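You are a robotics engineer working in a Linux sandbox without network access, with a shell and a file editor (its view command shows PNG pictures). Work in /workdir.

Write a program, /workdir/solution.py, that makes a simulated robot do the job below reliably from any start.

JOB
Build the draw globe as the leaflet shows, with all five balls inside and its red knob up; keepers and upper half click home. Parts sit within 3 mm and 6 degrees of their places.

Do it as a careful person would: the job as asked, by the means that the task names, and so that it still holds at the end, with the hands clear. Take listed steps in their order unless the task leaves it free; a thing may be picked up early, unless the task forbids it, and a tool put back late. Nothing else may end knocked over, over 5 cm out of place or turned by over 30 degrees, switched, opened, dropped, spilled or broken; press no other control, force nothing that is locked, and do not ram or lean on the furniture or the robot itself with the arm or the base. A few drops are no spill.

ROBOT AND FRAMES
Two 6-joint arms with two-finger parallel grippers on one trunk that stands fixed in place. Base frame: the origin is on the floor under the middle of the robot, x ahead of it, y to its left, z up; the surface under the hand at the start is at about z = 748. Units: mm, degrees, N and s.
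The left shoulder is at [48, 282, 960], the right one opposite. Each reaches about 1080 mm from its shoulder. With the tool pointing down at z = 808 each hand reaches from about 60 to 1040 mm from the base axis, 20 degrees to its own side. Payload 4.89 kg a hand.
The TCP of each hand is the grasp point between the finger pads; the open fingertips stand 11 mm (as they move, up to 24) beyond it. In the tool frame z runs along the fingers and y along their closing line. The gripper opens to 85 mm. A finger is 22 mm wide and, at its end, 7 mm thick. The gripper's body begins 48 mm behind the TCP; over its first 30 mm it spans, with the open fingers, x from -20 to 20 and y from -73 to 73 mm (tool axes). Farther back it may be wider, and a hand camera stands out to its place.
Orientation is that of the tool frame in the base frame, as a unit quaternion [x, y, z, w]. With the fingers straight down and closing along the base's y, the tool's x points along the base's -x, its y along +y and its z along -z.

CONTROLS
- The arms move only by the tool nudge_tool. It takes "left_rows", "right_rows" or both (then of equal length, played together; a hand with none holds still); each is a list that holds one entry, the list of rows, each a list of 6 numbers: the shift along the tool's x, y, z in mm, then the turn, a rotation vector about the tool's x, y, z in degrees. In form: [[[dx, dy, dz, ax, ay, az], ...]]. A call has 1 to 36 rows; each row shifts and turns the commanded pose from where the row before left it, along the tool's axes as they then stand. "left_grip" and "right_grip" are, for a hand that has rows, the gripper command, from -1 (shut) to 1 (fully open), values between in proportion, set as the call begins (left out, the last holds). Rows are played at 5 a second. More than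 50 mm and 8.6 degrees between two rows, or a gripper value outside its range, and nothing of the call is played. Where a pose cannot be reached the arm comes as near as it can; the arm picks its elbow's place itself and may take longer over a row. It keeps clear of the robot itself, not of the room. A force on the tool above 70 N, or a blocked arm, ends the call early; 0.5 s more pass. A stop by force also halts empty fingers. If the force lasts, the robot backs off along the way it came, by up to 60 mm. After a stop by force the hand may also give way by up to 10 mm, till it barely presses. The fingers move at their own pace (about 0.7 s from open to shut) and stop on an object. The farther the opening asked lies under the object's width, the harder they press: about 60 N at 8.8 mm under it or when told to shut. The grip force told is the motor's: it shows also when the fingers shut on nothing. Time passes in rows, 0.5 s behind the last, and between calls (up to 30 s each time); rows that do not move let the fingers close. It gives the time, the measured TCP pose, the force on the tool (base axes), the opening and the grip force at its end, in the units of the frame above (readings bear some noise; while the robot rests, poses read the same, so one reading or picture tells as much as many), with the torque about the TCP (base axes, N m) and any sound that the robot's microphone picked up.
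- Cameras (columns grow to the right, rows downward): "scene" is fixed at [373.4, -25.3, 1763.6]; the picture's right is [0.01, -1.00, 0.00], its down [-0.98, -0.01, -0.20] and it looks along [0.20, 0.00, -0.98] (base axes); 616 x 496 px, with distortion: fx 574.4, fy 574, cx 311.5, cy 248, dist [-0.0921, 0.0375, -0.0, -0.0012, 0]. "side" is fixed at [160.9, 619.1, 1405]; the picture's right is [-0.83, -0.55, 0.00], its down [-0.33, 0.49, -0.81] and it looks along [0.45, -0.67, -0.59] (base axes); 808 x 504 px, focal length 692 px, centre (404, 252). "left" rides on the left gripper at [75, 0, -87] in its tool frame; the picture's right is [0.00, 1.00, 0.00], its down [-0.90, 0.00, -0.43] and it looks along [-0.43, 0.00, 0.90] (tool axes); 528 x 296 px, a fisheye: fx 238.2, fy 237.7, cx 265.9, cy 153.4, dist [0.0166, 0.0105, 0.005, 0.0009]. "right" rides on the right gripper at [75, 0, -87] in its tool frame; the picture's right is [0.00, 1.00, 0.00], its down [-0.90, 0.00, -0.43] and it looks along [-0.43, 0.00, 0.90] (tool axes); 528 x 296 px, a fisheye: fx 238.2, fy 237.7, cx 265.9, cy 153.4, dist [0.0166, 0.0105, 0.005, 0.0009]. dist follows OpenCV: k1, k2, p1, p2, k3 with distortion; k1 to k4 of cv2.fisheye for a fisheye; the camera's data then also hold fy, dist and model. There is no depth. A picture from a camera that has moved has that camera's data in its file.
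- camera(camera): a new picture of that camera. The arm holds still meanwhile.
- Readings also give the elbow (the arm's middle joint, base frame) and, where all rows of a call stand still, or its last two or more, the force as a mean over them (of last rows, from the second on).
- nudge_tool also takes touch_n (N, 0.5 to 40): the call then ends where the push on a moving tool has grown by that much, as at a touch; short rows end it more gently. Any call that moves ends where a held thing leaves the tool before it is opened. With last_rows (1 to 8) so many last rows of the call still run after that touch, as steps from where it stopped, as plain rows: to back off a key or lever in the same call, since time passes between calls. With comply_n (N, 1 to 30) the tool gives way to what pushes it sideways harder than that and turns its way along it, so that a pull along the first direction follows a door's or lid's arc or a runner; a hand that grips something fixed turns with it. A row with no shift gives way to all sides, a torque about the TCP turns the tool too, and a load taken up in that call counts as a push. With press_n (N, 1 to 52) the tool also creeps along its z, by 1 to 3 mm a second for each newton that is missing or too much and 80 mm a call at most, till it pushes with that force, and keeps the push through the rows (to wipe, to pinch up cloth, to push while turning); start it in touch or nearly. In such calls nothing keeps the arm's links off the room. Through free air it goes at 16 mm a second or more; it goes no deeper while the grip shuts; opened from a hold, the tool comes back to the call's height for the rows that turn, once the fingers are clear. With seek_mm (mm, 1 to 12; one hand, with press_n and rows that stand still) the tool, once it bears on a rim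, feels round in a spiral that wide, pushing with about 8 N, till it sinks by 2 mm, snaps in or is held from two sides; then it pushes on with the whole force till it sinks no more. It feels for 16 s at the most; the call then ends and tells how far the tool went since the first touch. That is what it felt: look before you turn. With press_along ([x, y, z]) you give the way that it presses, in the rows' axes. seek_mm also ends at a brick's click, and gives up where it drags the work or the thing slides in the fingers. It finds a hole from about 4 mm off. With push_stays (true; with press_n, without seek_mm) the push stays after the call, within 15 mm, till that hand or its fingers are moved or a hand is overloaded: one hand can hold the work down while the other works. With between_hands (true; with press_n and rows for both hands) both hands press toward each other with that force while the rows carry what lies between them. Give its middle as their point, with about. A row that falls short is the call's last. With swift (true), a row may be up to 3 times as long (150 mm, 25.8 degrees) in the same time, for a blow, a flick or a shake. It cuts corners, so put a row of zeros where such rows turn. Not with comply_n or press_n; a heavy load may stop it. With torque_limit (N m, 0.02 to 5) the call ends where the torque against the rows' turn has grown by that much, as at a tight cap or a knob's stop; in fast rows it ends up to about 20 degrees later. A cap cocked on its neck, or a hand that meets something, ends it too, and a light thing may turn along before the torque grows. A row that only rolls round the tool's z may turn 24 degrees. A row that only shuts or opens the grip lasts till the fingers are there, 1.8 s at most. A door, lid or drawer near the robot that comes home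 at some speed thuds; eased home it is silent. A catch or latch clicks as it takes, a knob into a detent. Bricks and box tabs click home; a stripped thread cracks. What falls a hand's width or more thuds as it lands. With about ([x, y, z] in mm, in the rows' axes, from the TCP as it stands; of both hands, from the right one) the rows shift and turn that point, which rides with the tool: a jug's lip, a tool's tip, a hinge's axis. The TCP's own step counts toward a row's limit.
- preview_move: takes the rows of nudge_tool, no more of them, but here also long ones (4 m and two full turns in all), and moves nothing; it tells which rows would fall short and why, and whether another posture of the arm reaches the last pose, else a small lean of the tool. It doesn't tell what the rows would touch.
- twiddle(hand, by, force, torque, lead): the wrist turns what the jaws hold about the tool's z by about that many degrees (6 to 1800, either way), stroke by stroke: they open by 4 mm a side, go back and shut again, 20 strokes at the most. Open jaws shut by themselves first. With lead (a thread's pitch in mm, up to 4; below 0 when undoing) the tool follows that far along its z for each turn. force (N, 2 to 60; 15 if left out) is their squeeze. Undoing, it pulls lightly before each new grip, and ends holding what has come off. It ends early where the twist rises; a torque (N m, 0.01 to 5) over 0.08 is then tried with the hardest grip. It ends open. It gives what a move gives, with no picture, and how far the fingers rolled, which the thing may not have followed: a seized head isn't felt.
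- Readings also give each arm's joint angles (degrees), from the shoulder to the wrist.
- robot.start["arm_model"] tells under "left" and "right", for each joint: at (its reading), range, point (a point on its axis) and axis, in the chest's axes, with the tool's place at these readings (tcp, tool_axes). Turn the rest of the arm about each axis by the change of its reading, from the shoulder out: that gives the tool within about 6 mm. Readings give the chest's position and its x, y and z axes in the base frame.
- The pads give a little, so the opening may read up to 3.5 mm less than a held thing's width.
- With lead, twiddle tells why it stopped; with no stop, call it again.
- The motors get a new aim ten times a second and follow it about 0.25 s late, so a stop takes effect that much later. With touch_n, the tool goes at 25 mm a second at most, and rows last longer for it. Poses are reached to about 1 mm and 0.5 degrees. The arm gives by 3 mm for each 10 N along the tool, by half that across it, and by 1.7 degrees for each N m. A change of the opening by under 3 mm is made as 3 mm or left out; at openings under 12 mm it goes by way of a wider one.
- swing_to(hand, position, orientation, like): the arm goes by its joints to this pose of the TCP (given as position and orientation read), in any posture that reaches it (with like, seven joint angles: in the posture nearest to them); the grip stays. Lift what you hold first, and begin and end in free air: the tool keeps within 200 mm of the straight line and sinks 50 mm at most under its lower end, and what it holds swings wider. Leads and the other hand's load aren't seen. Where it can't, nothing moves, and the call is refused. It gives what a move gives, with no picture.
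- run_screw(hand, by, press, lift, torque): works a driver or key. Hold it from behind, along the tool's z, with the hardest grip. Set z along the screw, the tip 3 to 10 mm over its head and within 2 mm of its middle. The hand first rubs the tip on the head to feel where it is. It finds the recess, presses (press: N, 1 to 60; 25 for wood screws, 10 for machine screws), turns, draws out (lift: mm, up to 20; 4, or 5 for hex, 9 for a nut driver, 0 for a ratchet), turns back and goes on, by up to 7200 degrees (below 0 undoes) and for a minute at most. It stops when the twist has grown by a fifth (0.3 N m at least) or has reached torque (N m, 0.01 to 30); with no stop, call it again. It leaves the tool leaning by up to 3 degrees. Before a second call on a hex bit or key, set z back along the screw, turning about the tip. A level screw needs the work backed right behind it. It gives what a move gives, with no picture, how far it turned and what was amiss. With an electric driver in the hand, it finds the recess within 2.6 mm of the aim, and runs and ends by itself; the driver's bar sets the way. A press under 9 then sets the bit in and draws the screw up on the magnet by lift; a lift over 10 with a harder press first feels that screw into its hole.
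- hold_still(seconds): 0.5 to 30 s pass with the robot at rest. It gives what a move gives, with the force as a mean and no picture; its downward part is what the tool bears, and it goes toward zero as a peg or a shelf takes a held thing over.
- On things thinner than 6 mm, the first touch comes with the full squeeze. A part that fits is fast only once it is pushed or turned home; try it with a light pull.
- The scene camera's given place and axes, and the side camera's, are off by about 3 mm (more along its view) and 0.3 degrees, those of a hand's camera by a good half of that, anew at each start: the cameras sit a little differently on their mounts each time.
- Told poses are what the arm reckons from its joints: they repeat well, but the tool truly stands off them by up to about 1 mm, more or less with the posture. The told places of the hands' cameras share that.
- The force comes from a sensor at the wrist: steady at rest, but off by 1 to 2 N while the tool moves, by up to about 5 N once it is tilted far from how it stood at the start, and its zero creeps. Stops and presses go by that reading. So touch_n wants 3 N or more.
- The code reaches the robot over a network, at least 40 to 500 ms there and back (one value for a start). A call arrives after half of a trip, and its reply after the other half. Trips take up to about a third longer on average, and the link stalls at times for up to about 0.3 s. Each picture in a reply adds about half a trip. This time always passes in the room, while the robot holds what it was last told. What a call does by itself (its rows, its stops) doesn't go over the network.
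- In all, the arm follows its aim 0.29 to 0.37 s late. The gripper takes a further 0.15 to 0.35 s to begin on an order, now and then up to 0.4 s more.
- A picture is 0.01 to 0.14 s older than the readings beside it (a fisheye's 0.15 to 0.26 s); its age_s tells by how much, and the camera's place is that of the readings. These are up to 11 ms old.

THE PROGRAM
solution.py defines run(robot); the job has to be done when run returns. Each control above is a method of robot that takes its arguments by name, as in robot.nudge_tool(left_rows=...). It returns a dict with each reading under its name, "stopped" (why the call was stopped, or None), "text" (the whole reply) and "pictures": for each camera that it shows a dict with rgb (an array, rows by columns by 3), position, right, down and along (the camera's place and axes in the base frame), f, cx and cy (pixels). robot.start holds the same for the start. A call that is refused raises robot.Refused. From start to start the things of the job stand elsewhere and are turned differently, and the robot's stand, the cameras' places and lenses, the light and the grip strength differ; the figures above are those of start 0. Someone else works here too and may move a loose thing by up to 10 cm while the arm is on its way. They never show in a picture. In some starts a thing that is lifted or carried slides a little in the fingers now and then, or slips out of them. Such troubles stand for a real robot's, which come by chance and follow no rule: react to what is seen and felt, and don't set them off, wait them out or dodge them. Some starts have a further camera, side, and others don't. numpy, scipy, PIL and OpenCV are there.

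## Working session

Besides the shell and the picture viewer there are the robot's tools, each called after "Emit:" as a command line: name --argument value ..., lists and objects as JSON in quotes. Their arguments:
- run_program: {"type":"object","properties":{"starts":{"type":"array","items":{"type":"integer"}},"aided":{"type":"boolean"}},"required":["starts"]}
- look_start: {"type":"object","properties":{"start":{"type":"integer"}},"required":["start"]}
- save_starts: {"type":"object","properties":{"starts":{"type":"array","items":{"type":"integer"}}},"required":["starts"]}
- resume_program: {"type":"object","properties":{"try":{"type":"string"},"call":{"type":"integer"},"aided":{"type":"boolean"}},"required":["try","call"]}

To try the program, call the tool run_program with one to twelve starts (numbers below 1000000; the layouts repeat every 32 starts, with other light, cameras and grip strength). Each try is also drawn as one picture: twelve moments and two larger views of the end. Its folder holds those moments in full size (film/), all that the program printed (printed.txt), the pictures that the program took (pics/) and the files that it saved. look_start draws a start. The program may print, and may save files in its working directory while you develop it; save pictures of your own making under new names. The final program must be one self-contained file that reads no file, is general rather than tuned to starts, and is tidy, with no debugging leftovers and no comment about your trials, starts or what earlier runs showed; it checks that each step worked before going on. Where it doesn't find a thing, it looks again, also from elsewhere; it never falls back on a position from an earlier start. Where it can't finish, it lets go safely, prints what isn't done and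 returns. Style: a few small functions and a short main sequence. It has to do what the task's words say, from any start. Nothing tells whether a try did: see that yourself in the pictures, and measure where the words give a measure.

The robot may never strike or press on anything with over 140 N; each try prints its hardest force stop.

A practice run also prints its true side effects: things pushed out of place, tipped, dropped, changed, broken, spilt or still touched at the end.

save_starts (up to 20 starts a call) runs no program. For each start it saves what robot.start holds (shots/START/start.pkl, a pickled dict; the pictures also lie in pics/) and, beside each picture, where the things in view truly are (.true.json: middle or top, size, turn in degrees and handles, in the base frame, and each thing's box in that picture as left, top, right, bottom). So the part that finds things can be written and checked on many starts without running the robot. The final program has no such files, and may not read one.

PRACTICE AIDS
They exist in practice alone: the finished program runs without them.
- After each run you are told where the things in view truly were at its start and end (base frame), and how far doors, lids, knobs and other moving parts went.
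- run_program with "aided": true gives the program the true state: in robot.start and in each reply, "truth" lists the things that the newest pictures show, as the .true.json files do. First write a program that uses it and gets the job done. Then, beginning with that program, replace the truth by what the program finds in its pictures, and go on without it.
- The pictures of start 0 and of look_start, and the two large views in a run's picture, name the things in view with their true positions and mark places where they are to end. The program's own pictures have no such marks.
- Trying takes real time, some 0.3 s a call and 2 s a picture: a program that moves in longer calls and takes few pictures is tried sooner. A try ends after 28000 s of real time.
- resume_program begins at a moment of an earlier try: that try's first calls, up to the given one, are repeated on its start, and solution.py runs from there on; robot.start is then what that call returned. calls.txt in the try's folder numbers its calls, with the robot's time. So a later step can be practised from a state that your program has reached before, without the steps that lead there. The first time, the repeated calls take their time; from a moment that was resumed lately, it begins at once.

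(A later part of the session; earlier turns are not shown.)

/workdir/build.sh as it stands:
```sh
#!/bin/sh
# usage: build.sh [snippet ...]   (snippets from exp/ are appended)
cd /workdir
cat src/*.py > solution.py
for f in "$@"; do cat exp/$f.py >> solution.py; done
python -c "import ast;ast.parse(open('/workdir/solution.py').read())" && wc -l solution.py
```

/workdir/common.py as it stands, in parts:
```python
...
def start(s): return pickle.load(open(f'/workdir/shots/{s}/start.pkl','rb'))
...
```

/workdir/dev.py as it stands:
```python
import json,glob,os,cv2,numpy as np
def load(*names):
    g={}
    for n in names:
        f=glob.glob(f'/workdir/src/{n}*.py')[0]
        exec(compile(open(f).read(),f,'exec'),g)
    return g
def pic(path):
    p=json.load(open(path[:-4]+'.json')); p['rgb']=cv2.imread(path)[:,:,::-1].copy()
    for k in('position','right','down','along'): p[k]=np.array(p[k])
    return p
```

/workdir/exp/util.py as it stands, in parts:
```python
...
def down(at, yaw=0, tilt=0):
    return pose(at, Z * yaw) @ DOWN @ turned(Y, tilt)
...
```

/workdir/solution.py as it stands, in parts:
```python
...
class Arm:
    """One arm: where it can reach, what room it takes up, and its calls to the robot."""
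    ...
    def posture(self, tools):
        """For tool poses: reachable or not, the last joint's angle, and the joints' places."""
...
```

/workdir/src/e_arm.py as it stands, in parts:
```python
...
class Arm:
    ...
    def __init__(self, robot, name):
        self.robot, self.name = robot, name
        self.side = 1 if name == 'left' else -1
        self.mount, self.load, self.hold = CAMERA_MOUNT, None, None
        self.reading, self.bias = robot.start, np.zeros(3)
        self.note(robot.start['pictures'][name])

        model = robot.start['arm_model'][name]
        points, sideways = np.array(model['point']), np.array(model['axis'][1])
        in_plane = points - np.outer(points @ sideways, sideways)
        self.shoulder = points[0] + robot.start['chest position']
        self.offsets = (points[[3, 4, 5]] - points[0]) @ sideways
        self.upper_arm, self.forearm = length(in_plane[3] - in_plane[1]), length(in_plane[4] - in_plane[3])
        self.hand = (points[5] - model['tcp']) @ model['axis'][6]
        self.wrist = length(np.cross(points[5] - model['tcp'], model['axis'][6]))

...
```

Emit:
run_program --starts '[0,1,2,3,4,5,6,7,8,9,14,16]'

```text
start 0: the program crashed; ended at 9 s after 5 calls; force stops 0; side effects: none; picture: runs/015_start0/film.png
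truly, at the start (base frame, mm): draw globe base middle [664.0, 65.0, 752.0], turned -180.0 degrees; forked upright middle [617.0, 310.0, 807.0], turned -48.0 degrees; forked upright middle [539.0, -79.0, 799.0], turned -79.0 degrees; lower globe half middle [705.0, 238.0, 779.0], turned -90.0 degrees; number ball middle [488.0, -72.0, 747.0], turned -140.0 degrees; number ball middle [670.0, -113.0, 755.0], turned -159.0 degrees; number ball middle [550.0, -41.0, 747.0], turned -144.0 degrees; number ball middle [729.0, -286.0, 747.0], turned -175.0 degrees; number ball middle [586.0, -182.0, 755.0], turned -18.0 degrees; hand wheel middle [742.0, -49.0, 761.0], turned -46.0 degrees; axle keeper middle [483.0, 159.0, 756.0], turned -108.0 degrees; axle keeper middle [497.0, 99.0, 748.0], turned -70.0 degrees; upper globe half middle [710.0, -195.0, 785.0], turned -90.0 degrees; batter funnel middle [705.0, -415.0, 800.0], turned -90.0 degrees; drip catcher middle [580.0, -380.0, 761.0], turned -90.0 degrees; thumb nut middle [510.0, -380.0, 756.0], turned -90.0 degrees
truly, at the end (base frame, mm): draw globe base middle [664.0, 65.0, 752.0], turned -180.0 degrees; forked upright middle [617.0, 310.0, 807.0], turned -48.0 degrees; forked upright middle [539.0, -79.0, 799.0], turned -79.0 degrees; lower globe half middle [705.0, 238.0, 779.0], turned -90.0 degrees; number ball middle [488.0, -72.0, 747.0], turned -140.0 degrees; number ball middle [670.0, -113.0, 755.0], turned -159.0 degrees; number ball middle [550.0, -41.0, 747.0], turned -144.0 degrees; number ball middle [729.0, -286.0, 747.0], turned -175.0 degrees; number ball middle [586.0, -182.0, 755.0], turned -18.0 degrees; hand wheel middle [742.0, -49.0, 761.0], turned -46.0 degrees; axle keeper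 middle [483.0, 159.0, 756.0], turned -108.0 degrees; axle keeper middle [497.0, 99.0, 748.0], turned -70.0 degrees; upper globe half middle [710.0, -195.0, 785.0], turned -90.0 degrees; folded blue t-shirt middle [606.0, 508.0, 791.0], turned -90.0 degrees; batter funnel middle [705.0, -415.0, 800.0], turned -90.0 degrees; drip catcher middle [580.0, -380.0, 761.0], turned -90.0 degrees
Traceback (most recent call last):
  File "solution.py", line 742, in run
    goto(a, viewpoint(a, p, 20 * (-1) ** i, 300, fixed + [over]), fixed, over); shot(a, 'survey')
    ~~~~^^^^^^^^^^^^^^^^^^^^^^^^^^^^^^^^^^^^^^^^^^^^^^^^^^^^^^^^^^^^^^^^^^^^^^
  File "solution.py", line 698, in goto
    def goto(arm, goal, things, over, **k): return arm.play(arm.route(goal, things, over), **k)
                                                            ~~~~~~~~~^^^^^^^^^^^^^^^^^^^^
  File "solution.py", line 584, in route
    raise Trouble(f'the {self.name} arm has no clear way')
<run_path>.Trouble: the right arm has no clear way

start 1: the program crashed; ended at 11 s after 5 calls; force stops 0; side effects: none; picture: runs/015_start1/film.png
truly, at the start (base frame, mm): draw globe base middle [627.0, -23.0, 752.0], turned -92.0 degrees; forked upright middle [514.0, 329.0, 780.0], turned -92.0 degrees; forked upright middle [462.0, 174.0, 799.0], turned 114.0 degrees; lower globe half middle [705.0, 188.0, 779.0], turned -90.0 degrees; number ball middle [470.0, -120.0, 747.0], turned 157.0 degrees; number ball middle [454.0, -291.0, 747.0], turned 35.0 degrees; number ball middle [619.0, -160.0, 755.0], turned -151.0 degrees; number ball middle [439.0, 63.0, 747.0], turned 176.0 degrees; number ball middle [504.0, 49.0, 747.0], turned -70.0 degrees; hand wheel middle [526.0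, -109.0, 761.0], turned -117.0 degrees; axle keeper middle [574.0, 265.0, 756.0], turned 49.0 degrees; axle keeper middle [747.0, 13.0, 748.0], turned 139.0 degrees; upper globe half middle [595.0, -261.0, 785.0], turned -177.0 degrees; folded blue t-shirt middle [606.0, 458.0, 791.0], turned -90.0 degrees; folded blue t-shirt middle [608.0, 465.0, 771.0], turned -89.0 degrees; draw globe leaflet middle [888.0, -8.0, 873.0], turned -90.0 degrees
truly, at the end (base frame, mm): draw globe base middle [627.0, -23.0, 752.0], turned -92.0 degrees; forked upright middle [514.0, 329.0, 780.0], turned -92.0 degrees; forked upright middle [462.0, 174.0, 799.0], turned 114.0 degrees; lower globe half middle [705.0, 188.0, 779.0], turned -90.0 degrees; number ball middle [470.0, -120.0, 747.0], turned 157.0 degrees; number ball middle [454.0, -291.0, 747.0], turned 35.0 degrees; number ball middle [619.0, -160.0, 755.0], turned -151.0 degrees; number ball middle [439.0, 63.0, 747.0], turned 176.0 degrees; number ball middle [504.0, 49.0, 747.0], turned -70.0 degrees; hand wheel middle [526.0, -109.0, 761.0], turned -117.0 degrees; axle keeper middle [574.0, 265.0, 756.0], turned 49.0 degrees; axle keeper middle [747.0, 13.0, 748.0], turned 139.0 degrees; upper globe half middle [595.0, -261.0, 785.0], turned -177.0 degrees; folded blue t-shirt middle [606.0, 458.0, 791.0], turned -90.0 degrees; batter funnel middle [705.0, -465.0, 800.0], turned -90.0 degrees; folded blue t-shirt middle [608.0, 465.0, 771.0], turned -89.0 degrees
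Traceback (most recent call last):
  File "solution.py", line 742, in run
    goto(a, viewpoint(a, p, 20 * (-1) ** i, 300, fixed + [over]), fixed, over); shot(a, 'survey')
    ~~~~^^^^^^^^^^^^^^^^^^^^^^^^^^^^^^^^^^^^^^^^^^^^^^^^^^^^^^^^^^^^^^^^^^^^^^
  File "solution.py", line 698, in goto
    def goto(arm, goal, things, over, **k): return arm.play(arm.route(goal, things, over), **k)
                                                            ~~~~~~~~~^^^^^^^^^^^^^^^^^^^^
  File "solution.py", line 584, in route
    raise Trouble(f'the {self.name} arm has no clear way')
<run_path>.Trouble: the right arm has no clear way

start 2: the program crashed; ended at 10 s after 5 calls; force stops 0; side effects: none; picture: runs/015_start2/film.png
truly, at the start (base frame, mm): draw globe base middle [690.0, -20.0, 752.0], turned -90.0 degrees; forked upright middle [601.0, 311.0, 799.0], turned -83.0 degrees; forked upright middle [502.0, -111.0, 799.0], turned -27.0 degrees; lower globe half middle [755.0, 188.0, 779.0], turned -90.0 degrees; number ball middle [547.0, -124.0, 747.0], turned 76.0 degrees; number ball middle [736.0, -330.0, 747.0], turned -144.0 degrees; number ball middle [618.0, 61.0, 747.0], turned -158.0 degrees; number ball middle [572.0, -210.0, 755.0], turned 37.0 degrees; number ball middle [790.0, -315.0, 755.0], turned 155.0 degrees; hand wheel middle [507.0, 70.0, 761.0], turned -127.0 degrees; axle keeper middle [807.0, -10.0, 748.0], turned -76.0 degrees; axle keeper middle [594.0, -87.0, 748.0], turned 12.0 degrees; upper globe half middle [724.0, -230.0, 785.0], turned 96.0 degrees; folded blue t-shirt middle [656.0, 458.0, 791.0], turned -90.0 degrees; folded blue t-shirt middle [658.0, 465.0, 771.0], turned -89.0 degrees; folded blue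 t-shirt middle [646.0, 459.0, 750.0], turned -91.0 degrees
truly, at the end (base frame, mm): draw globe base middle [690.0, -20.0, 752.0], turned -90.0 degrees; forked upright middle [601.0, 311.0, 799.0], turned -83.0 degrees; forked upright middle [502.0, -111.0, 799.0], turned -27.0 degrees; lower globe half middle [755.0, 188.0, 779.0], turned -90.0 degrees; number ball middle [547.0, -124.0, 747.0], turned 76.0 degrees; number ball middle [736.0, -330.0, 747.0], turned -144.0 degrees; number ball middle [618.0, 61.0, 747.0], turned -158.0 degrees; number ball middle [572.0, -210.0, 755.0], turned 37.0 degrees; number ball middle [790.0, -315.0, 755.0], turned 155.0 degrees; hand wheel middle [507.0, 70.0, 761.0], turned -127.0 degrees; axle keeper middle [807.0, -10.0, 748.0], turned -76.0 degrees; axle keeper middle [594.0, -87.0, 748.0], turned 12.0 degrees; upper globe half middle [724.0, -230.0, 785.0], turned 96.0 degrees; thumb nut middle [560.0, -430.0, 756.0], turned -90.0 degrees; folded blue t-shirt middle [656.0, 458.0, 791.0], turned -90.0 degrees; drip catcher middle [630.0, -430.0, 761.0], turned -90.0 degrees
Traceback (most recent call last):
  File "solution.py", line 742, in run
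    goto(a, viewpoint(a, p, 20 * (-1) ** i, 300, fixed + [over]), fixed, over); shot(a, 'survey')
    ~~~~^^^^^^^^^^^^^^^^^^^^^^^^^^^^^^^^^^^^^^^^^^^^^^^^^^^^^^^^^^^^^^^^^^^^^^
  File "solution.py", line 698, in goto
    def goto(arm, goal, things, over, **k): return arm.play(arm.route(goal, things, over), **k)
                                                            ~~~~~~~~~^^^^^^^^^^^^^^^^^^^^
  File "solution.py", line 584, in route
    raise Trouble(f'the {self.name} arm has no clear way')
<run_path>.Trouble: the right arm has no clear way

start 3: the program crashed; ended at 10 s after 5 calls; force stops 0; side effects: none; picture: runs/015_start3/film.png
truly, at the start (base frame, mm): draw globe base middle [707.0, 14.0, 752.0], turned -8.0 degrees; forked upright middle [666.0, 366.0, 799.0], turned -96.0 degrees; forked upright middle [555.0, -38.0, 799.0], turned -163.0 degrees; lower globe half middle [755.0, 238.0, 779.0], turned -90.0 degrees; number ball middle [691.0, -273.0, 747.0], turned -33.0 degrees; number ball middle [597.0, -11.0, 747.0], turned -174.0 degrees; number ball middle [616.0, -207.0, 763.0], turned 179.0 degrees; number ball middle [521.0, 128.0, 747.0], turned 127.0 degrees; number ball middle [563.0, -219.0, 755.0], turned -9.0 degrees; hand wheel middle [503.0, -134.0, 761.0], turned -165.0 degrees; axle keeper middle [569.0, 362.0, 748.0], turned 70.0 degrees; axle keeper middle [507.0, 78.0, 748.0], turned -107.0 degrees; upper globe half middle [711.0, -187.0, 785.0], turned 176.0 degrees; batter funnel middle [755.0, -415.0, 800.0], turned -90.0 degrees; thumb nut middle [560.0, -380.0, 756.0], turned -90.0 degrees; drip catcher middle [630.0, -380.0, 761.0], turned -90.0 degrees
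truly, at the end (base frame, mm): draw globe base middle [707.0, 14.0, 752.0], turned -8.0 degrees; forked upright middle [666.0, 366.0, 799.0], turned -96.0 degrees; forked upright middle [555.0, -38.0, 799.0], turned -163.0 degrees; lower globe half middle [755.0, 238.0, 779.0], turned -90.0 degrees; number ball middle [691.0, -273.0, 747.0], turned -33.0 degrees; number ball middle [597.0, -11.0, 747.0], turned -174.0 degrees; number ball middle [616.0, -207.0, 763.0], turned 179.0 degrees; number ball middle [521.0, 128.0, 747.0], turned 127.0 degrees; number ball middle [563.0, -219.0, 755.0], turned -9.0 degrees; hand wheel middle [503.0, -134.0, 761.0], turned -165.0 degrees; axle keeper middle [569.0, 362.0, 748.0], turned 70.0 degrees; axle keeper middle [507.0, 78.0, 748.0], turned -107.0 degrees; upper globe half middle [711.0, -187.0, 785.0], turned 176.0 degrees; thumb nut middle [560.0, -380.0, 756.0], turned -90.0 degrees; drip catcher middle [630.0, -380.0, 761.0], turned -90.0 degrees; folded blue t-shirt middle [656.0, 508.0, 791.0], turned -90.0 degrees
Traceback (most recent call last):
  File "solution.py", line 742, in run
    goto(a, viewpoint(a, p, 20 * (-1) ** i, 300, fixed + [over]), fixed, over); shot(a, 'survey')
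    ~~~~^^^^^^^^^^^^^^^^^^^^^^^^^^^^^^^^^^^^^^^^^^^^^^^^^^^^^^^^^^^^^^^^^^^^^^
  File "solution.py", line 698, in goto
    def goto(arm, goal, things, over, **k): return arm.play(arm.route(goal, things, over), **k)
                                                            ~~~~~~~~~^^^^^^^^^^^^^^^^^^^^
  File "solution.py", line 584, in route
    raise Trouble(f'the {self.name} arm has no clear way')
<run_path>.Trouble: the right arm has no clear way

start 4: the program crashed; ended at 11 s after 5 calls; force stops 0; side effects: none; picture: runs/015_start4/film.png
truly, at the start (base frame, mm): draw globe base middle [723.0, 79.0, 752.0], turned -13.0 degrees; forked upright middle [561.0, 410.0, 799.0], turned -10.0 degrees; forked upright middle [669.0, 303.0, 807.0], turned 31.0 degrees; lower globe half middle [755.0, 288.0, 779.0], turned -90.0 degrees; number ball middle [604.0, -101.0, 755.0], turned -48.0 degrees; number ball middle [787.0, -233.0, 747.0], turned 150.0 degrees; number ball middle [667.0, -178.0, 755.0], turned 165.0 degrees; number ball middle [574.0, 117.0, 747.0], turned 162.0 degrees; number ball middle [527.0, -14.0, 747.0], turned 58.0 degrees; hand wheel middle [519.0, 136.0, 761.0], turned 134.0 degrees; axle keeper middle [610.0, 313.0, 756.0], turned 6.0 degrees; axle keeper middle [675.0, 207.0, 756.0], turned -71.0 degrees; upper globe half middle [746.0, -139.0, 785.0], turned -89.0 degrees; thumb nut middle [560.0, -330.0, 756.0], turned -90.0 degrees; drip catcher middle [630.0, -330.0, 761.0], turned -90.0 degrees; thumb nut middle [560.0, -405.0, 756.0], turned -90.0 degrees
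truly, at the end (base frame, mm): draw globe base middle [723.0, 79.0, 752.0], turned -13.0 degrees; forked upright middle [561.0, 410.0, 799.0], turned -10.0 degrees; forked upright middle [669.0, 303.0, 807.0], turned 31.0 degrees; lower globe half middle [755.0, 288.0, 779.0], turned -90.0 degrees; number ball middle [604.0, -101.0, 755.0], turned -48.0 degrees; number ball middle [787.0, -233.0, 747.0], turned 150.0 degrees; number ball middle [667.0, -178.0, 755.0], turned 165.0 degrees; number ball middle [574.0, 117.0, 747.0], turned 162.0 degrees; number ball middle [527.0, -14.0, 747.0], turned 58.0 degrees; hand wheel middle [519.0, 136.0, 761.0], turned 134.0 degrees; axle keeper middle [610.0, 313.0, 756.0], turned 6.0 degrees; axle keeper middle [675.0, 207.0, 756.0], turned -71.0 degrees; upper globe half middle [746.0, -139.0, 785.0], turned -89.0 degrees; thumb nut middle [560.0, -330.0, 756.0], turned -90.0 degrees; drip catcher middle [630.0, -330.0, 761.0], turned -90.0 degrees; batter funnel middle [755.0, -365.0, 800.0], turned -90.0 degrees
Traceback (most recent call last):
  File "solution.py", line 742, in run
    goto(a, viewpoint(a, p, 20 * (-1) ** i, 300, fixed + [over]), fixed, over); shot(a, 'survey')
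    ~~~~^^^^^^^^^^^^^^^^^^^^^^^^^^^^^^^^^^^^^^^^^^^^^^^^^^^^^^^^^^^^^^^^^^^^^^
  File "solution.py", line 698, in goto
    def goto(arm, goal, things, over, **k): return arm.play(arm.route(goal, things, over), **k)
                                                            ~~~~~~~~~^^^^^^^^^^^^^^^^^^^^
  File "solution.py", line 584, in route
    raise Trouble(f'the {self.name} arm has no clear way')
<run_path>.Trouble: the right arm has no clear way

start 5: the program crashed; ended at 9 s after 5 calls; force stops 0; side effects: none; picture: runs/015_start5/film.png
truly, at the start (base frame, mm): draw globe base middle [690.0, -70.0, 752.0], turned -90.0 degrees; forked upright middle [634.0, 79.0, 807.0], turned 93.0 degrees; forked upright middle [586.0, -136.0, 799.0], turned -51.0 degrees; lower globe half middle [755.0, 138.0, 779.0], turned -90.0 degrees; number ball middle [618.0, 139.0, 755.0], turned -169.0 degrees; number ball middle [598.0, -415.0, 747.0], turned -4.0 degrees; number ball middle [591.0, -17.0, 747.0], turned 62.0 degrees; number ball middle [496.0, -119.0, 747.0], turned 139.0 degrees; number ball middle [488.0, -250.0, 747.0], turned 162.0 degrees; hand wheel middle [656.0, 258.0, 761.0], turned 66.0 degrees; axle keeper middle [534.0, 245.0, 748.0], turned 76.0 degrees; axle keeper middle [574.0, 96.0, 756.0], turned -89.0 degrees; upper globe half middle [682.0, -279.0, 785.0], turned -91.0 degrees; folded blue t-shirt middle [656.0, 408.0, 791.0], turned -90.0 degrees; folded blue t-shirt middle [658.0, 415.0, 771.0], turned -89.0 degrees; folded blue t-shirt middle [646.0, 409.0, 750.0], turned -91.0 degrees
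truly, at the end (base frame, mm): draw globe base middle [690.0, -70.0, 752.0], turned -90.0 degrees; forked upright middle [634.0, 79.0, 807.0], turned 93.0 degrees; forked upright middle [586.0, -136.0, 799.0], turned -51.0 degrees; lower globe half middle [755.0, 138.0, 779.0], turned -90.0 degrees; number ball middle [618.0, 139.0, 755.0], turned -169.0 degrees; number ball middle [598.0, -415.0, 747.0], turned -4.0 degrees; number ball middle [591.0, -17.0, 747.0], turned 62.0 degrees; number ball middle [496.0, -119.0, 747.0], turned 139.0 degrees; number ball middle [488.0, -250.0, 747.0], turned 162.0 degrees; hand wheel middle [656.0, 258.0, 761.0], turned 66.0 degrees; axle keeper middle [534.0, 245.0, 748.0], turned 76.0 degrees; axle keeper middle [574.0, 96.0, 756.0], turned -89.0 degrees; upper globe half middle [682.0, -279.0, 785.0], turned -91.0 degrees; folded blue t-shirt middle [656.0, 408.0, 791.0], turned -90.0 degrees; thumb nut middle [560.0, -480.0, 756.0], turned -90.0 degrees; drip catcher middle [630.0, -480.0, 761.0], turned -90.0 degrees
Traceback (most recent call last):
  File "solution.py", line 742, in run
    goto(a, viewpoint(a, p, 20 * (-1) ** i, 300, fixed + [over]), fixed, over); shot(a, 'survey')
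    ~~~~^^^^^^^^^^^^^^^^^^^^^^^^^^^^^^^^^^^^^^^^^^^^^^^^^^^^^^^^^^^^^^^^^^^^^^
  File "solution.py", line 698, in goto
    def goto(arm, goal, things, over, **k): return arm.play(arm.route(goal, things, over), **k)
                                                            ~~~~~~~~~^^^^^^^^^^^^^^^^^^^^
  File "solution.py", line 584, in route
    raise Trouble(f'the {self.name} arm has no clear way')
<run_path>.Trouble: the right arm has no clear way

start 6: the program crashed; ended at 10 s after 5 calls; force stops 0; side effects: none; picture: runs/015_start6/film.png
truly, at the start (base frame, mm): draw globe base middle [710.0, 77.0, 752.0], turned -87.0 degrees; forked upright middle [802.0, 111.0, 799.0], turned -180.0 degrees; forked upright middle [617.0, 165.0, 799.0], turned 169.0 degrees; lower globe half middle [755.0, 288.0, 779.0], turned -90.0 degrees; number ball middle [578.0, 193.0, 747.0], turned -138.0 degrees; number ball middle [498.0, 92.0, 747.0], turned -167.0 degrees; number ball middle [531.0, -106.0, 755.0], turned -4.0 degrees; number ball middle [800.0, 59.0, 747.0], turned 156.0 degrees; number ball middle [588.0, -35.0, 747.0], turned 90.0 degrees; hand wheel middle [516.0, 166.0, 761.0], turned 17.0 degrees; axle keeper middle [598.0, 262.0, 756.0], turned 26.0 degrees; axle keeper middle [536.0, 366.0, 756.0], turned 65.0 degrees; upper globe half middle [637.0, -163.0, 785.0], turned 154.0 degrees; drip catcher middle [630.0, -330.0, 761.0], turned -90.0 degrees; thumb nut middle [560.0, -330.0, 756.0], turned -90.0 degrees; batter funnel middle [755.0, -365.0, 800.0], turned -90.0 degrees
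truly, at the end (base frame, mm): draw globe base middle [710.0, 77.0, 752.0], turned -87.0 degrees; forked upright middle [802.0, 111.0, 799.0], turned -180.0 degrees; forked upright middle [617.0, 165.0, 799.0], turned 169.0 degrees; lower globe half middle [755.0, 288.0, 779.0], turned -90.0 degrees; number ball middle [578.0, 193.0, 747.0], turned -138.0 degrees; number ball middle [498.0, 92.0, 747.0], turned -167.0 degrees; number ball middle [531.0, -106.0, 755.0], turned -4.0 degrees; number ball middle [800.0, 59.0, 747.0], turned 156.0 degrees; number ball middle [588.0, -35.0, 747.0], turned 90.0 degrees; hand wheel middle [516.0, 166.0, 761.0], turned 17.0 degrees; axle keeper middle [598.0, 262.0, 756.0], turned 26.0 degrees; axle keeper middle [536.0, 366.0, 756.0], turned 65.0 degrees; upper globe half middle [637.0, -163.0, 785.0], turned 154.0 degrees; thumb nut middle [560.0, -330.0, 756.0], turned -90.0 degrees; drip catcher middle [630.0, -330.0, 761.0], turned -90.0 degrees; batter funnel middle [755.0, -365.0, 800.0], turned -90.0 degrees
Traceback (most recent call last):
  File "solution.py", line 742, in run
    goto(a, viewpoint(a, p, 20 * (-1) ** i, 300, fixed + [over]), fixed, over); shot(a, 'survey')
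    ~~~~^^^^^^^^^^^^^^^^^^^^^^^^^^^^^^^^^^^^^^^^^^^^^^^^^^^^^^^^^^^^^^^^^^^^^^
  File "solution.py", line 698, in goto
    def goto(arm, goal, things, over, **k): return arm.play(arm.route(goal, things, over), **k)
                                                            ~~~~~~~~~^^^^^^^^^^^^^^^^^^^^
  File "solution.py", line 584, in route
    raise Trouble(f'the {self.name} arm has no clear way')
<run_path>.Trouble: the right arm has no clear way

start 7: the program crashed; ended at 9 s after 5 calls; force stops 0; side effects: none; picture: runs/015_start7/film.png
truly, at the start (base frame, mm): draw globe base middle [690.0, -20.0, 752.0], turned -90.0 degrees; forked upright middle [505.0, 48.0, 799.0], turned -166.0 degrees; forked upright middle [788.0, -34.0, 799.0], turned 95.0 degrees; lower globe half middle [755.0, 188.0, 779.0], turned -90.0 degrees; number ball middle [487.0, -46.0, 747.0], turned -117.0 degrees; number ball middle [740.0, -176.0, 755.0], turned 160.0 degrees; number ball middle [565.0, -98.0, 747.0], turned 131.0 degrees; number ball middle [818.0, -118.0, 747.0], turned -118.0 degrees; number ball middle [661.0, -176.0, 755.0], turned 98.0 degrees; hand wheel middle [575.0, 61.0, 761.0], turned -99.0 degrees; axle keeper middle [603.0, 152.0, 756.0], turned -135.0 degrees; axle keeper middle [600.0, 302.0, 748.0], turned -85.0 degrees; upper globe half middle [630.0, -273.0, 785.0], turned 25.0 degrees; folded blue t-shirt middle [656.0, 458.0, 791.0], turned -90.0 degrees; thumb nut middle [560.0, -430.0, 756.0], turned -90.0 degrees; drip catcher middle [630.0, -430.0, 761.0], turned -90.0 degrees
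truly, at the end (base frame, mm): draw globe base middle [690.0, -20.0, 752.0], turned -90.0 degrees; forked upright middle [505.0, 48.0, 799.0], turned -166.0 degrees; forked upright middle [788.0, -34.0, 799.0], turned 95.0 degrees; lower globe half middle [755.0, 188.0, 779.0], turned -90.0 degrees; number ball middle [487.0, -46.0, 747.0], turned -117.0 degrees; number ball middle [740.0, -176.0, 755.0], turned 160.0 degrees; number ball middle [565.0, -98.0, 747.0], turned 131.0 degrees; number ball middle [818.0, -118.0, 747.0], turned -118.0 degrees; number ball middle [661.0, -176.0, 755.0], turned 98.0 degrees; hand wheel middle [575.0, 61.0, 761.0], turned -99.0 degrees; axle keeper middle [603.0, 152.0, 756.0], turned -135.0 degrees; axle keeper middle [600.0, 302.0, 748.0], turned -85.0 degrees; upper globe half middle [630.0, -273.0, 785.0], turned 25.0 degrees; thumb nut middle [560.0, -430.0, 756.0], turned -90.0 degrees; folded blue t-shirt middle [656.0, 458.0, 791.0], turned -90.0 degrees; drip catcher middle [630.0, -430.0, 761.0], turned -90.0 degrees
Traceback (most recent call last):
  File "solution.py", line 742, in run
    goto(a, viewpoint(a, p, 20 * (-1) ** i, 300, fixed + [over]), fixed, over); shot(a, 'survey')
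    ~~~~^^^^^^^^^^^^^^^^^^^^^^^^^^^^^^^^^^^^^^^^^^^^^^^^^^^^^^^^^^^^^^^^^^^^^^
  File "solution.py", line 698, in goto
    def goto(arm, goal, things, over, **k): return arm.play(arm.route(goal, things, over), **k)
                                                            ~~~~~~~~~^^^^^^^^^^^^^^^^^^^^
  File "solution.py", line 584, in route
    raise Trouble(f'the {self.name} arm has no clear way')
<run_path>.Trouble: the right arm has no clear way

start 8: the program crashed; ended at 10 s after 5 calls; force stops 0; side effects: none; picture: runs/015_start8/film.png
truly, at the start (base frame, mm): draw globe base middle [690.0, 30.0, 752.0], turned -90.0 degrees; forked upright middle [654.0, 187.0, 807.0], turned 34.0 degrees; forked upright middle [594.0, 105.0, 799.0], turned 130.0 degrees; lower globe half middle [755.0, 238.0, 779.0], turned -90.0 degrees; number ball middle [588.0, -62.0, 747.0], turned -112.0 degrees; number ball middle [539.0, 113.0, 747.0], turned 35.0 degrees; number ball middle [497.0, -295.0, 747.0], turned 155.0 degrees; number ball middle [806.0, -16.0, 747.0], turned 38.0 degrees; number ball middle [506.0, -252.0, 747.0], turned 122.0 degrees; hand wheel middle [803.0, -49.0, 761.0], turned 87.0 degrees; axle keeper middle [507.0, -36.0, 748.0], turned 47.0 degrees; axle keeper middle [556.0, -73.0, 750.0], turned 62.0 degrees; upper globe half middle [720.0, -210.0, 785.0], turned 129.0 degrees; batter funnel middle [755.0, -415.0, 800.0], turned -90.0 degrees; drip catcher middle [630.0, -380.0, 761.0], turned -90.0 degrees; thumb nut middle [560.0, -380.0, 756.0], turned -90.0 degrees
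truly, at the end (base frame, mm): draw globe base middle [690.0, 30.0, 752.0], turned -90.0 degrees; forked upright middle [654.0, 187.0, 807.0], turned 34.0 degrees; forked upright middle [594.0, 105.0, 799.0], turned 130.0 degrees; lower globe half middle [755.0, 238.0, 779.0], turned -90.0 degrees; number ball middle [588.0, -62.0, 747.0], turned -112.0 degrees; number ball middle [539.0, 113.0, 747.0], turned 35.0 degrees; number ball middle [497.0, -295.0, 747.0], turned 155.0 degrees; number ball middle [806.0, -16.0, 747.0], turned 38.0 degrees; number ball middle [506.0, -252.0, 747.0], turned 122.0 degrees; hand wheel middle [803.0, -49.0, 761.0], turned 87.0 degrees; axle keeper middle [507.0, -36.0, 748.0], turned 47.0 degrees; axle keeper middle [556.0, -73.0, 750.0], turned 62.0 degrees; upper globe half middle [720.0, -210.0, 785.0], turned 129.0 degrees; thumb nut middle [560.0, -380.0, 756.0], turned -90.0 degrees; drip catcher middle [630.0, -380.0, 761.0], turned -90.0 degrees; folded blue t-shirt middle [656.0, 508.0, 791.0], turned -90.0 degrees
Traceback (most recent call last):
  File "solution.py", line 742, in run
    goto(a, viewpoint(a, p, 20 * (-1) ** i, 300, fixed + [over]), fixed, over); shot(a, 'survey')
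    ~~~~^^^^^^^^^^^^^^^^^^^^^^^^^^^^^^^^^^^^^^^^^^^^^^^^^^^^^^^^^^^^^^^^^^^^^^
  File "solution.py", line 698, in goto
    def goto(arm, goal, things, over, **k): return arm.play(arm.route(goal, things, over), **k)
                                                            ~~~~~~~~~^^^^^^^^^^^^^^^^^^^^
  File "solution.py", line 584, in route
    raise Trouble(f'the {self.name} arm has no clear way')
<run_path>.Trouble: the right arm has no clear way

start 9: the program crashed; ended at 11 s after 5 calls; force stops 0; side effects: none; picture: runs/015_start9/film.png
truly, at the start (base frame, mm): draw globe base middle [590.0, 30.0, 752.0], turned -90.0 degrees; forked upright middle [681.0, 46.0, 799.0], turned 134.0 degrees; forked upright middle [473.0, 109.0, 799.0], turned 153.0 degrees; lower globe half middle [655.0, 238.0, 779.0], turned -90.0 degrees; number ball middle [456.0, 7.0, 751.0], turned -124.0 degrees; number ball middle [396.0, 7.0, 747.0], turned -113.0 degrees; number ball middle [719.0, -30.0, 747.0], turned -52.0 degrees; number ball middle [549.0, -289.0, 747.0], turned -102.0 degrees; number ball middle [421.0, -277.0, 747.0], turned -30.0 degrees; hand wheel middle [434.0, -52.0, 761.0], turned -103.0 degrees; axle keeper middle [762.0, 287.0, 748.0], turned 157.0 degrees; axle keeper middle [422.0, 224.0, 755.0], turned -180.0 degrees; upper globe half middle [583.0, -161.0, 785.0], turned -11.0 degrees; folded blue t-shirt middle [556.0, 508.0, 791.0], turned -90.0 degrees; folded blue t-shirt middle [558.0, 515.0, 771.0], turned -89.0 degrees; batter funnel middle [655.0, -415.0, 800.0], turned -90.0 degrees
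truly, at the end (base frame, mm): draw globe base middle [590.0, 30.0, 752.0], turned -90.0 degrees; forked upright middle [681.0, 46.0, 799.0], turned 134.0 degrees; forked upright middle [473.0, 109.0, 799.0], turned 153.0 degrees; lower globe half middle [655.0, 238.0, 779.0], turned -90.0 degrees; number ball middle [456.0, 7.0, 751.0], turned -124.0 degrees; number ball middle [396.0, 7.0, 747.0], turned -113.0 degrees; number ball middle [719.0, -30.0, 747.0], turned -52.0 degrees; number ball middle [549.0, -289.0, 747.0], turned -102.0 degrees; number ball middle [421.0, -277.0, 747.0], turned -30.0 degrees; hand wheel middle [434.0, -52.0, 761.0], turned -103.0 degrees; axle keeper middle [762.0, 287.0, 748.0], turned 157.0 degrees; axle keeper middle [422.0, 224.0, 755.0], turned -180.0 degrees; upper globe half middle [583.0, -161.0, 785.0], turned -11.0 degrees; batter funnel middle [655.0, -415.0, 800.0], turned -90.0 degrees; folded blue t-shirt middle [556.0, 508.0, 791.0], turned -90.0 degrees; folded blue t-shirt middle [558.0, 515.0, 771.0], turned -89.0 degrees
Traceback (most recent call last):
  File "solution.py", line 742, in run
    goto(a, viewpoint(a, p, 20 * (-1) ** i, 300, fixed + [over]), fixed, over); shot(a, 'survey')
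    ~~~~^^^^^^^^^^^^^^^^^^^^^^^^^^^^^^^^^^^^^^^^^^^^^^^^^^^^^^^^^^^^^^^^^^^^^^
  File "solution.py", line 698, in goto
    def goto(arm, goal, things, over, **k): return arm.play(arm.route(goal, things, over), **k)
                                                            ~~~~~~~~~^^^^^^^^^^^^^^^^^^^^
  File "solution.py", line 584, in route
    raise Trouble(f'the {self.name} arm has no clear way')
<run_path>.Trouble: the right arm has no clear way

start 14: the program crashed; ended at 9 s after 5 calls; force stops 0; side effects: none; picture: runs/015_start14/film.png
truly, at the start (base frame, mm): draw globe base middle [715.0, -23.0, 752.0], turned 95.0 degrees; forked upright middle [781.0, -371.0, 778.0], turned -91.0 degrees; forked upright middle [832.0, -258.0, 807.0], turned 150.0 degrees; lower globe half middle [645.0, -238.0, 779.0], turned 90.0 degrees; number ball middle [558.0, 244.0, 747.0], turned -56.0 degrees; number ball middle [772.0, 126.0, 755.0], turned 77.0 degrees; number ball middle [674.0, 114.0, 755.0], turned 56.0 degrees; number ball middle [863.0, 257.0, 755.0], turned 172.0 degrees; number ball middle [907.0, 185.0, 747.0], turned -79.0 degrees; hand wheel middle [868.0, -133.0, 761.0], turned -162.0 degrees; axle keeper middle [741.0, -363.0, 748.0], turned 92.0 degrees; axle keeper middle [855.0, 52.0, 748.0], turned -96.0 degrees; upper globe half middle [640.0, 195.0, 785.0], turned 90.0 degrees; batter funnel middle [645.0, 415.0, 800.0], turned 90.0 degrees; drip catcher middle [770.0, 380.0, 761.0], turned 90.0 degrees; folded blue t-shirt middle [744.0, -508.0, 791.0], turned 90.0 degrees
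truly, at the end (base frame, mm): draw globe base middle [715.0, -23.0, 752.0], turned 95.0 degrees; forked upright middle [781.0, -371.0, 778.0], turned -91.0 degrees; forked upright middle [832.0, -258.0, 807.0], turned 150.0 degrees; lower globe half middle [645.0, -238.0, 779.0], turned 90.0 degrees; number ball middle [558.0, 244.0, 747.0], turned -56.0 degrees; number ball middle [772.0, 126.0, 755.0], turned 77.0 degrees; number ball middle [674.0, 114.0, 755.0], turned 56.0 degrees; number ball middle [863.0, 257.0, 755.0], turned 172.0 degrees; number ball middle [907.0, 185.0, 747.0], turned -79.0 degrees; hand wheel middle [868.0, -133.0, 761.0], turned -162.0 degrees; axle keeper middle [741.0, -363.0, 748.0], turned 92.0 degrees; axle keeper middle [855.0, 52.0, 748.0], turned -96.0 degrees; upper globe half middle [640.0, 195.0, 785.0], turned 90.0 degrees; batter dispenser leaflet middle [459.0, 625.0, 873.0], turned 90.0 degrees; draw globe leaflet middle [459.0, -30.0, 873.0], turned 90.0 degrees; batter funnel middle [645.0, 415.0, 800.0], turned 90.0 degrees
Traceback (most recent call last):
  File "solution.py", line 742, in run
    goto(a, viewpoint(a, p, 20 * (-1) ** i, 300, fixed + [over]), fixed, over); shot(a, 'survey')
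    ~~~~^^^^^^^^^^^^^^^^^^^^^^^^^^^^^^^^^^^^^^^^^^^^^^^^^^^^^^^^^^^^^^^^^^^^^^
  File "solution.py", line 698, in goto
    def goto(arm, goal, things, over, **k): return arm.play(arm.route(goal, things, over), **k)
                                                            ~~~~~~~~~^^^^^^^^^^^^^^^^^^^^
  File "solution.py", line 584, in route
    raise Trouble(f'the {self.name} arm has no clear way')
<run_path>.Trouble: the right arm has no clear way

start 16: the program crashed; ended at 11 s after 5 calls; force stops 0; side effects: none; picture: runs/015_start16/film.png
truly, at the start (base frame, mm): draw globe base middle [667.0, -26.0, 752.0], turned -90.0 degrees; forked upright middle [839.0, -108.0, 799.0], turned -167.0 degrees; forked upright middle [871.0, 52.0, 799.0], turned 92.0 degrees; lower globe half middle [645.0, -238.0, 779.0], turned 90.0 degrees; number ball middle [814.0, 288.0, 747.0], turned -82.0 degrees; number ball middle [758.0, 45.0, 747.0], turned 71.0 degrees; number ball middle [826.0, 32.0, 747.0], turned 51.0 degrees; number ball middle [912.0, -75.0, 747.0], turned -165.0 degrees; number ball middle [590.0, 275.0, 747.0], turned -38.0 degrees; hand wheel middle [898.0, 2.0, 761.0], turned -145.0 degrees; axle keeper middle [782.0, 2.0, 748.0], turned -45.0 degrees; axle keeper middle [784.0, -60.0, 748.0], turned 22.0 degrees; upper globe half middle [685.0, 202.0, 785.0], turned 1.0 degrees; draw globe leaflet middle [461.0, 7.0, 873.0], turned 90.0 degrees; folded blue t-shirt middle [744.0, -508.0, 791.0], turned 90.0 degrees; batter funnel middle [645.0, 415.0, 800.0], turned 90.0 degrees
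truly, at the end (base frame, mm): draw globe base middle [667.0, -26.0, 752.0], turned -90.0 degrees; forked upright middle [839.0, -108.0, 799.0], turned -167.0 degrees; forked upright middle [871.0, 52.0, 799.0], turned 92.0 degrees; lower globe half middle [645.0, -238.0, 779.0], turned 90.0 degrees; number ball middle [814.0, 288.0, 747.0], turned -82.0 degrees; number ball middle [758.0, 45.0, 747.0], turned 71.0 degrees; number ball middle [826.0, 32.0, 747.0], turned 51.0 degrees; number ball middle [912.0, -75.0, 747.0], turned -165.0 degrees; number ball middle [590.0, 275.0, 747.0], turned -38.0 degrees; hand wheel middle [898.0, 2.0, 761.0], turned -145.0 degrees; axle keeper middle [782.0, 2.0, 748.0], turned -45.0 degrees; axle keeper middle [784.0, -60.0, 748.0], turned 22.0 degrees; upper globe half middle [685.0, 202.0, 785.0], turned 1.0 degrees; batter dispenser leaflet middle [459.0, 625.0, 873.0], turned 90.0 degrees; batter funnel middle [645.0, 415.0, 800.0], turned 90.0 degrees; draw globe leaflet middle [461.0, 7.0, 873.0], turned 90.0 degrees
Traceback (most recent call last):
  File "solution.py", line 742, in run
    goto(a, viewpoint(a, p, 20 * (-1) ** i, 300, fixed + [over]), fixed, over); shot(a, 'survey')
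    ~~~~^^^^^^^^^^^^^^^^^^^^^^^^^^^^^^^^^^^^^^^^^^^^^^^^^^^^^^^^^^^^^^^^^^^^^^
  File "solution.py", line 698, in goto
    def goto(arm, goal, things, over, **k): return arm.play(arm.route(goal, things, over), **k)
                                                            ~~~~~~~~~^^^^^^^^^^^^^^^^^^^^
  File "solution.py", line 584, in route
    raise Trouble(f'the {self.name} arm has no clear way')
<run_path>.Trouble: the right arm has no clear way
```

```bash
cd /workdir
cat > mock.py <<'EOF'
"""kinematic stand-in: python mock.py START  (runs solution.py, pictures are dummies)"""
import sys,os,copy,runpy,numpy as np,common
from scipy.spatial.transform import Rotation as Ro
class Mock:
    Refused=type('Refused',(Exception,),{})
    def __init__(s,n,g):
        s.start=common.start(n); s.r={k:v for k,v in s.start.items() if k!='pictures'}; s.g=g; s.calls=0; s.rows=0
        s.T={h:g['pose'](s.r[h+'_position'],Ro.from_quat(s.r[h+'_orientation']).as_rotvec(degrees=True)) for h in('left','right')}
    def nudge_tool(s,**k):
        s.calls+=1
        for h in s.T:
            for row in k.get(h+'_rows',[[]])[0]:
                assert np.linalg.norm(row[:3])<=50 and np.linalg.norm(row[3:])<=8.6,row
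                s.T[h]=s.T[h]@s.g['pose'](row[:3],np.array(row[3:])); s.rows+=1
            s.r[h+'_position']=s.T[h][:3,3].tolist(); s.r[h+'_orientation']=Ro.from_matrix(s.T[h][:3,:3]).as_quat().tolist()
            if h+'_grip' in k: s.r[h+'_finger_gap']=42.5*(k[h+'_grip']+1)
        return dict(s.r,stopped=None)
    def camera(s,camera):
        p=dict(s.start['pictures'][camera]); C=s.T[camera]@s.g['CAMERA_MOUNT']
        for i,k in enumerate(('right','down','along','position')): p[k]=C[:3,i]
        print('  look',camera,s.T[camera][:3,3].round(),s.T[camera][:3,2].round(2),s.T[camera][:3,0].round(2))
        return {'pictures':{camera:p}}
if __name__=='__main__':
    for n in map(int,sys.argv[1:]):
        d=f'/tmp/m_start{n}'; os.makedirs(d,exist_ok=True); os.chdir(d)
        g=runpy.run_path('/workdir/solution.py'); m=Mock(n,g); g['run'](m); print(n,'ok',m.calls,m.rows)
EOF
cat > t1.py <<'EOF'
from dev import *; from common import *
g=load('a_','b_','c_','e_','f_'); exec(open('exp/util.py').read(),g); globals().update(g)
class Rb: start=start(0)
L=Arm(Rb,'left'); R=Arm(Rb,'right')
for p in [(560,-260,1100),(480,-560,1120),(520,-400,1110),(520,-400,1000)]:
    T=down(p); print(R.posture(T[None])[:2], R.posture(T[None])[2].round(), R.shoulder)
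EOF
python t1.py
```

```text
(array([ True]), array([2.9])) [[[ 379. -397. 1240.]
  [ 467. -392.  858.]
  [ 460. -265.  858.]
  [ 560. -260.  858.]
  [ 560. -260.  793.]]] [  59.9 -420.   960.1]
(array([ True]), array([-36.1])) [[[ 300. -586. 1269.]
  [ 324. -604.  878.]
  [ 399. -501.  878.]
  [ 480. -560.  878.]
  [ 480. -560.  813.]]] [  59.9 -420.   960.1]
(array([ True]), array([-14.4])) [[[ 355. -489. 1258.]
  [ 391. -498.  868.]
  [ 423. -375.  868.]
  [ 520. -400.  868.]
  [ 520. -400.  803.]]] [  59.9 -420.   960.1]
(array([ True]), array([-14.4])) [[[ 431. -508. 1148.]
  [ 391. -498.  758.]
  [ 423. -375.  758.]
  [ 520. -400.  758.]
  [ 520. -400.  693.]]] [  59.9 -420.   960.1]
```

```bash
cd /workdir; sed -i "s/self.hand = (points\[5\] - model\['tcp'\]) @ model\['axis'\]\[6\]/self.hand = abs((points[5] - model['tcp']) @ model['axis'][6])/" src/e_arm.py; ./build.sh util collect; python mock.py 0 | tail -16; for s in $(seq 1 31); do python mock.py $s 2>&1 | tail -1; done | tr '\n' ';'
```

```text
747 solution.py
  look left [ 560.  259. 1100.] [ 0.  0. -1.] [-1. -0. -0.]
  look right [ 559. -260. 1099.] [-0. -0. -1.] [-1. -0.  0.]
  look right [ 499. -269.  924.] [ 0.  0. -1.] [-0.9 -0.3 -0. ]
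  look right [ 639. -231.  924.] [ 0.  0. -1.] [-0.9  0.3 -0. ]
  look right [639. -84. 924.] [ 0.  0. -1.] [-0.9 -0.3 -0. ]
  look right [499. -46. 924.] [ 0.  0. -1.] [-0.9  0.3 -0. ]
  look right [651. 168. 927.] [ 0. -0. -1.] [-0.3  1.  -0. ]
  look right [664. -40. 927.] [-0.  0. -1.] [ 0. -1. -0.]
  look left [499. 291. 924.] [ 0.  0. -1.] [-0.9 -0.3 -0. ]
  look left [639. 329. 924.] [ 0.  0. -1.] [-0.9  0.3 -0. ]
  look left [639. 106. 924.] [ 0.  0. -1.] [-0.9 -0.3 -0. ]
  look left [499. 144. 924.] [ 0.  0. -1.] [-0.9  0.3 -0. ]
  look left [664. 170. 927.] [ 0. -0. -1.] [-0.  1. -0.]
  look left [664. -40. 927.] [-0.  0. -1.] [ 0. -1. -0.]
0 ok 16 212
1 ok 16 205;2 ok 16 200;3 ok 16 235;4 ok 16 235;5 ok 16 201;6 ok 16 193;7 ok 16 197;8 ok 16 204;9 ok 16 208;10 ok 16 248;11 ok 16 197;12 ok 16 203;13 ok 16 197;14 ok 16 230;15 ok 16 200;16 ok 16 211;17 ok 16 217;18 ok 16 249;19 ok 16 204;20 ok 16 199;21 ok 16 199;22 ok 16 197;23 ok 16 192;24 ok 16 203;25 ok 16 202;26 ok 16 197;27 ok 16 200;28 ok 16 196;29 ok 16 241;30 ok 16 200;31 ok 16 208;
```

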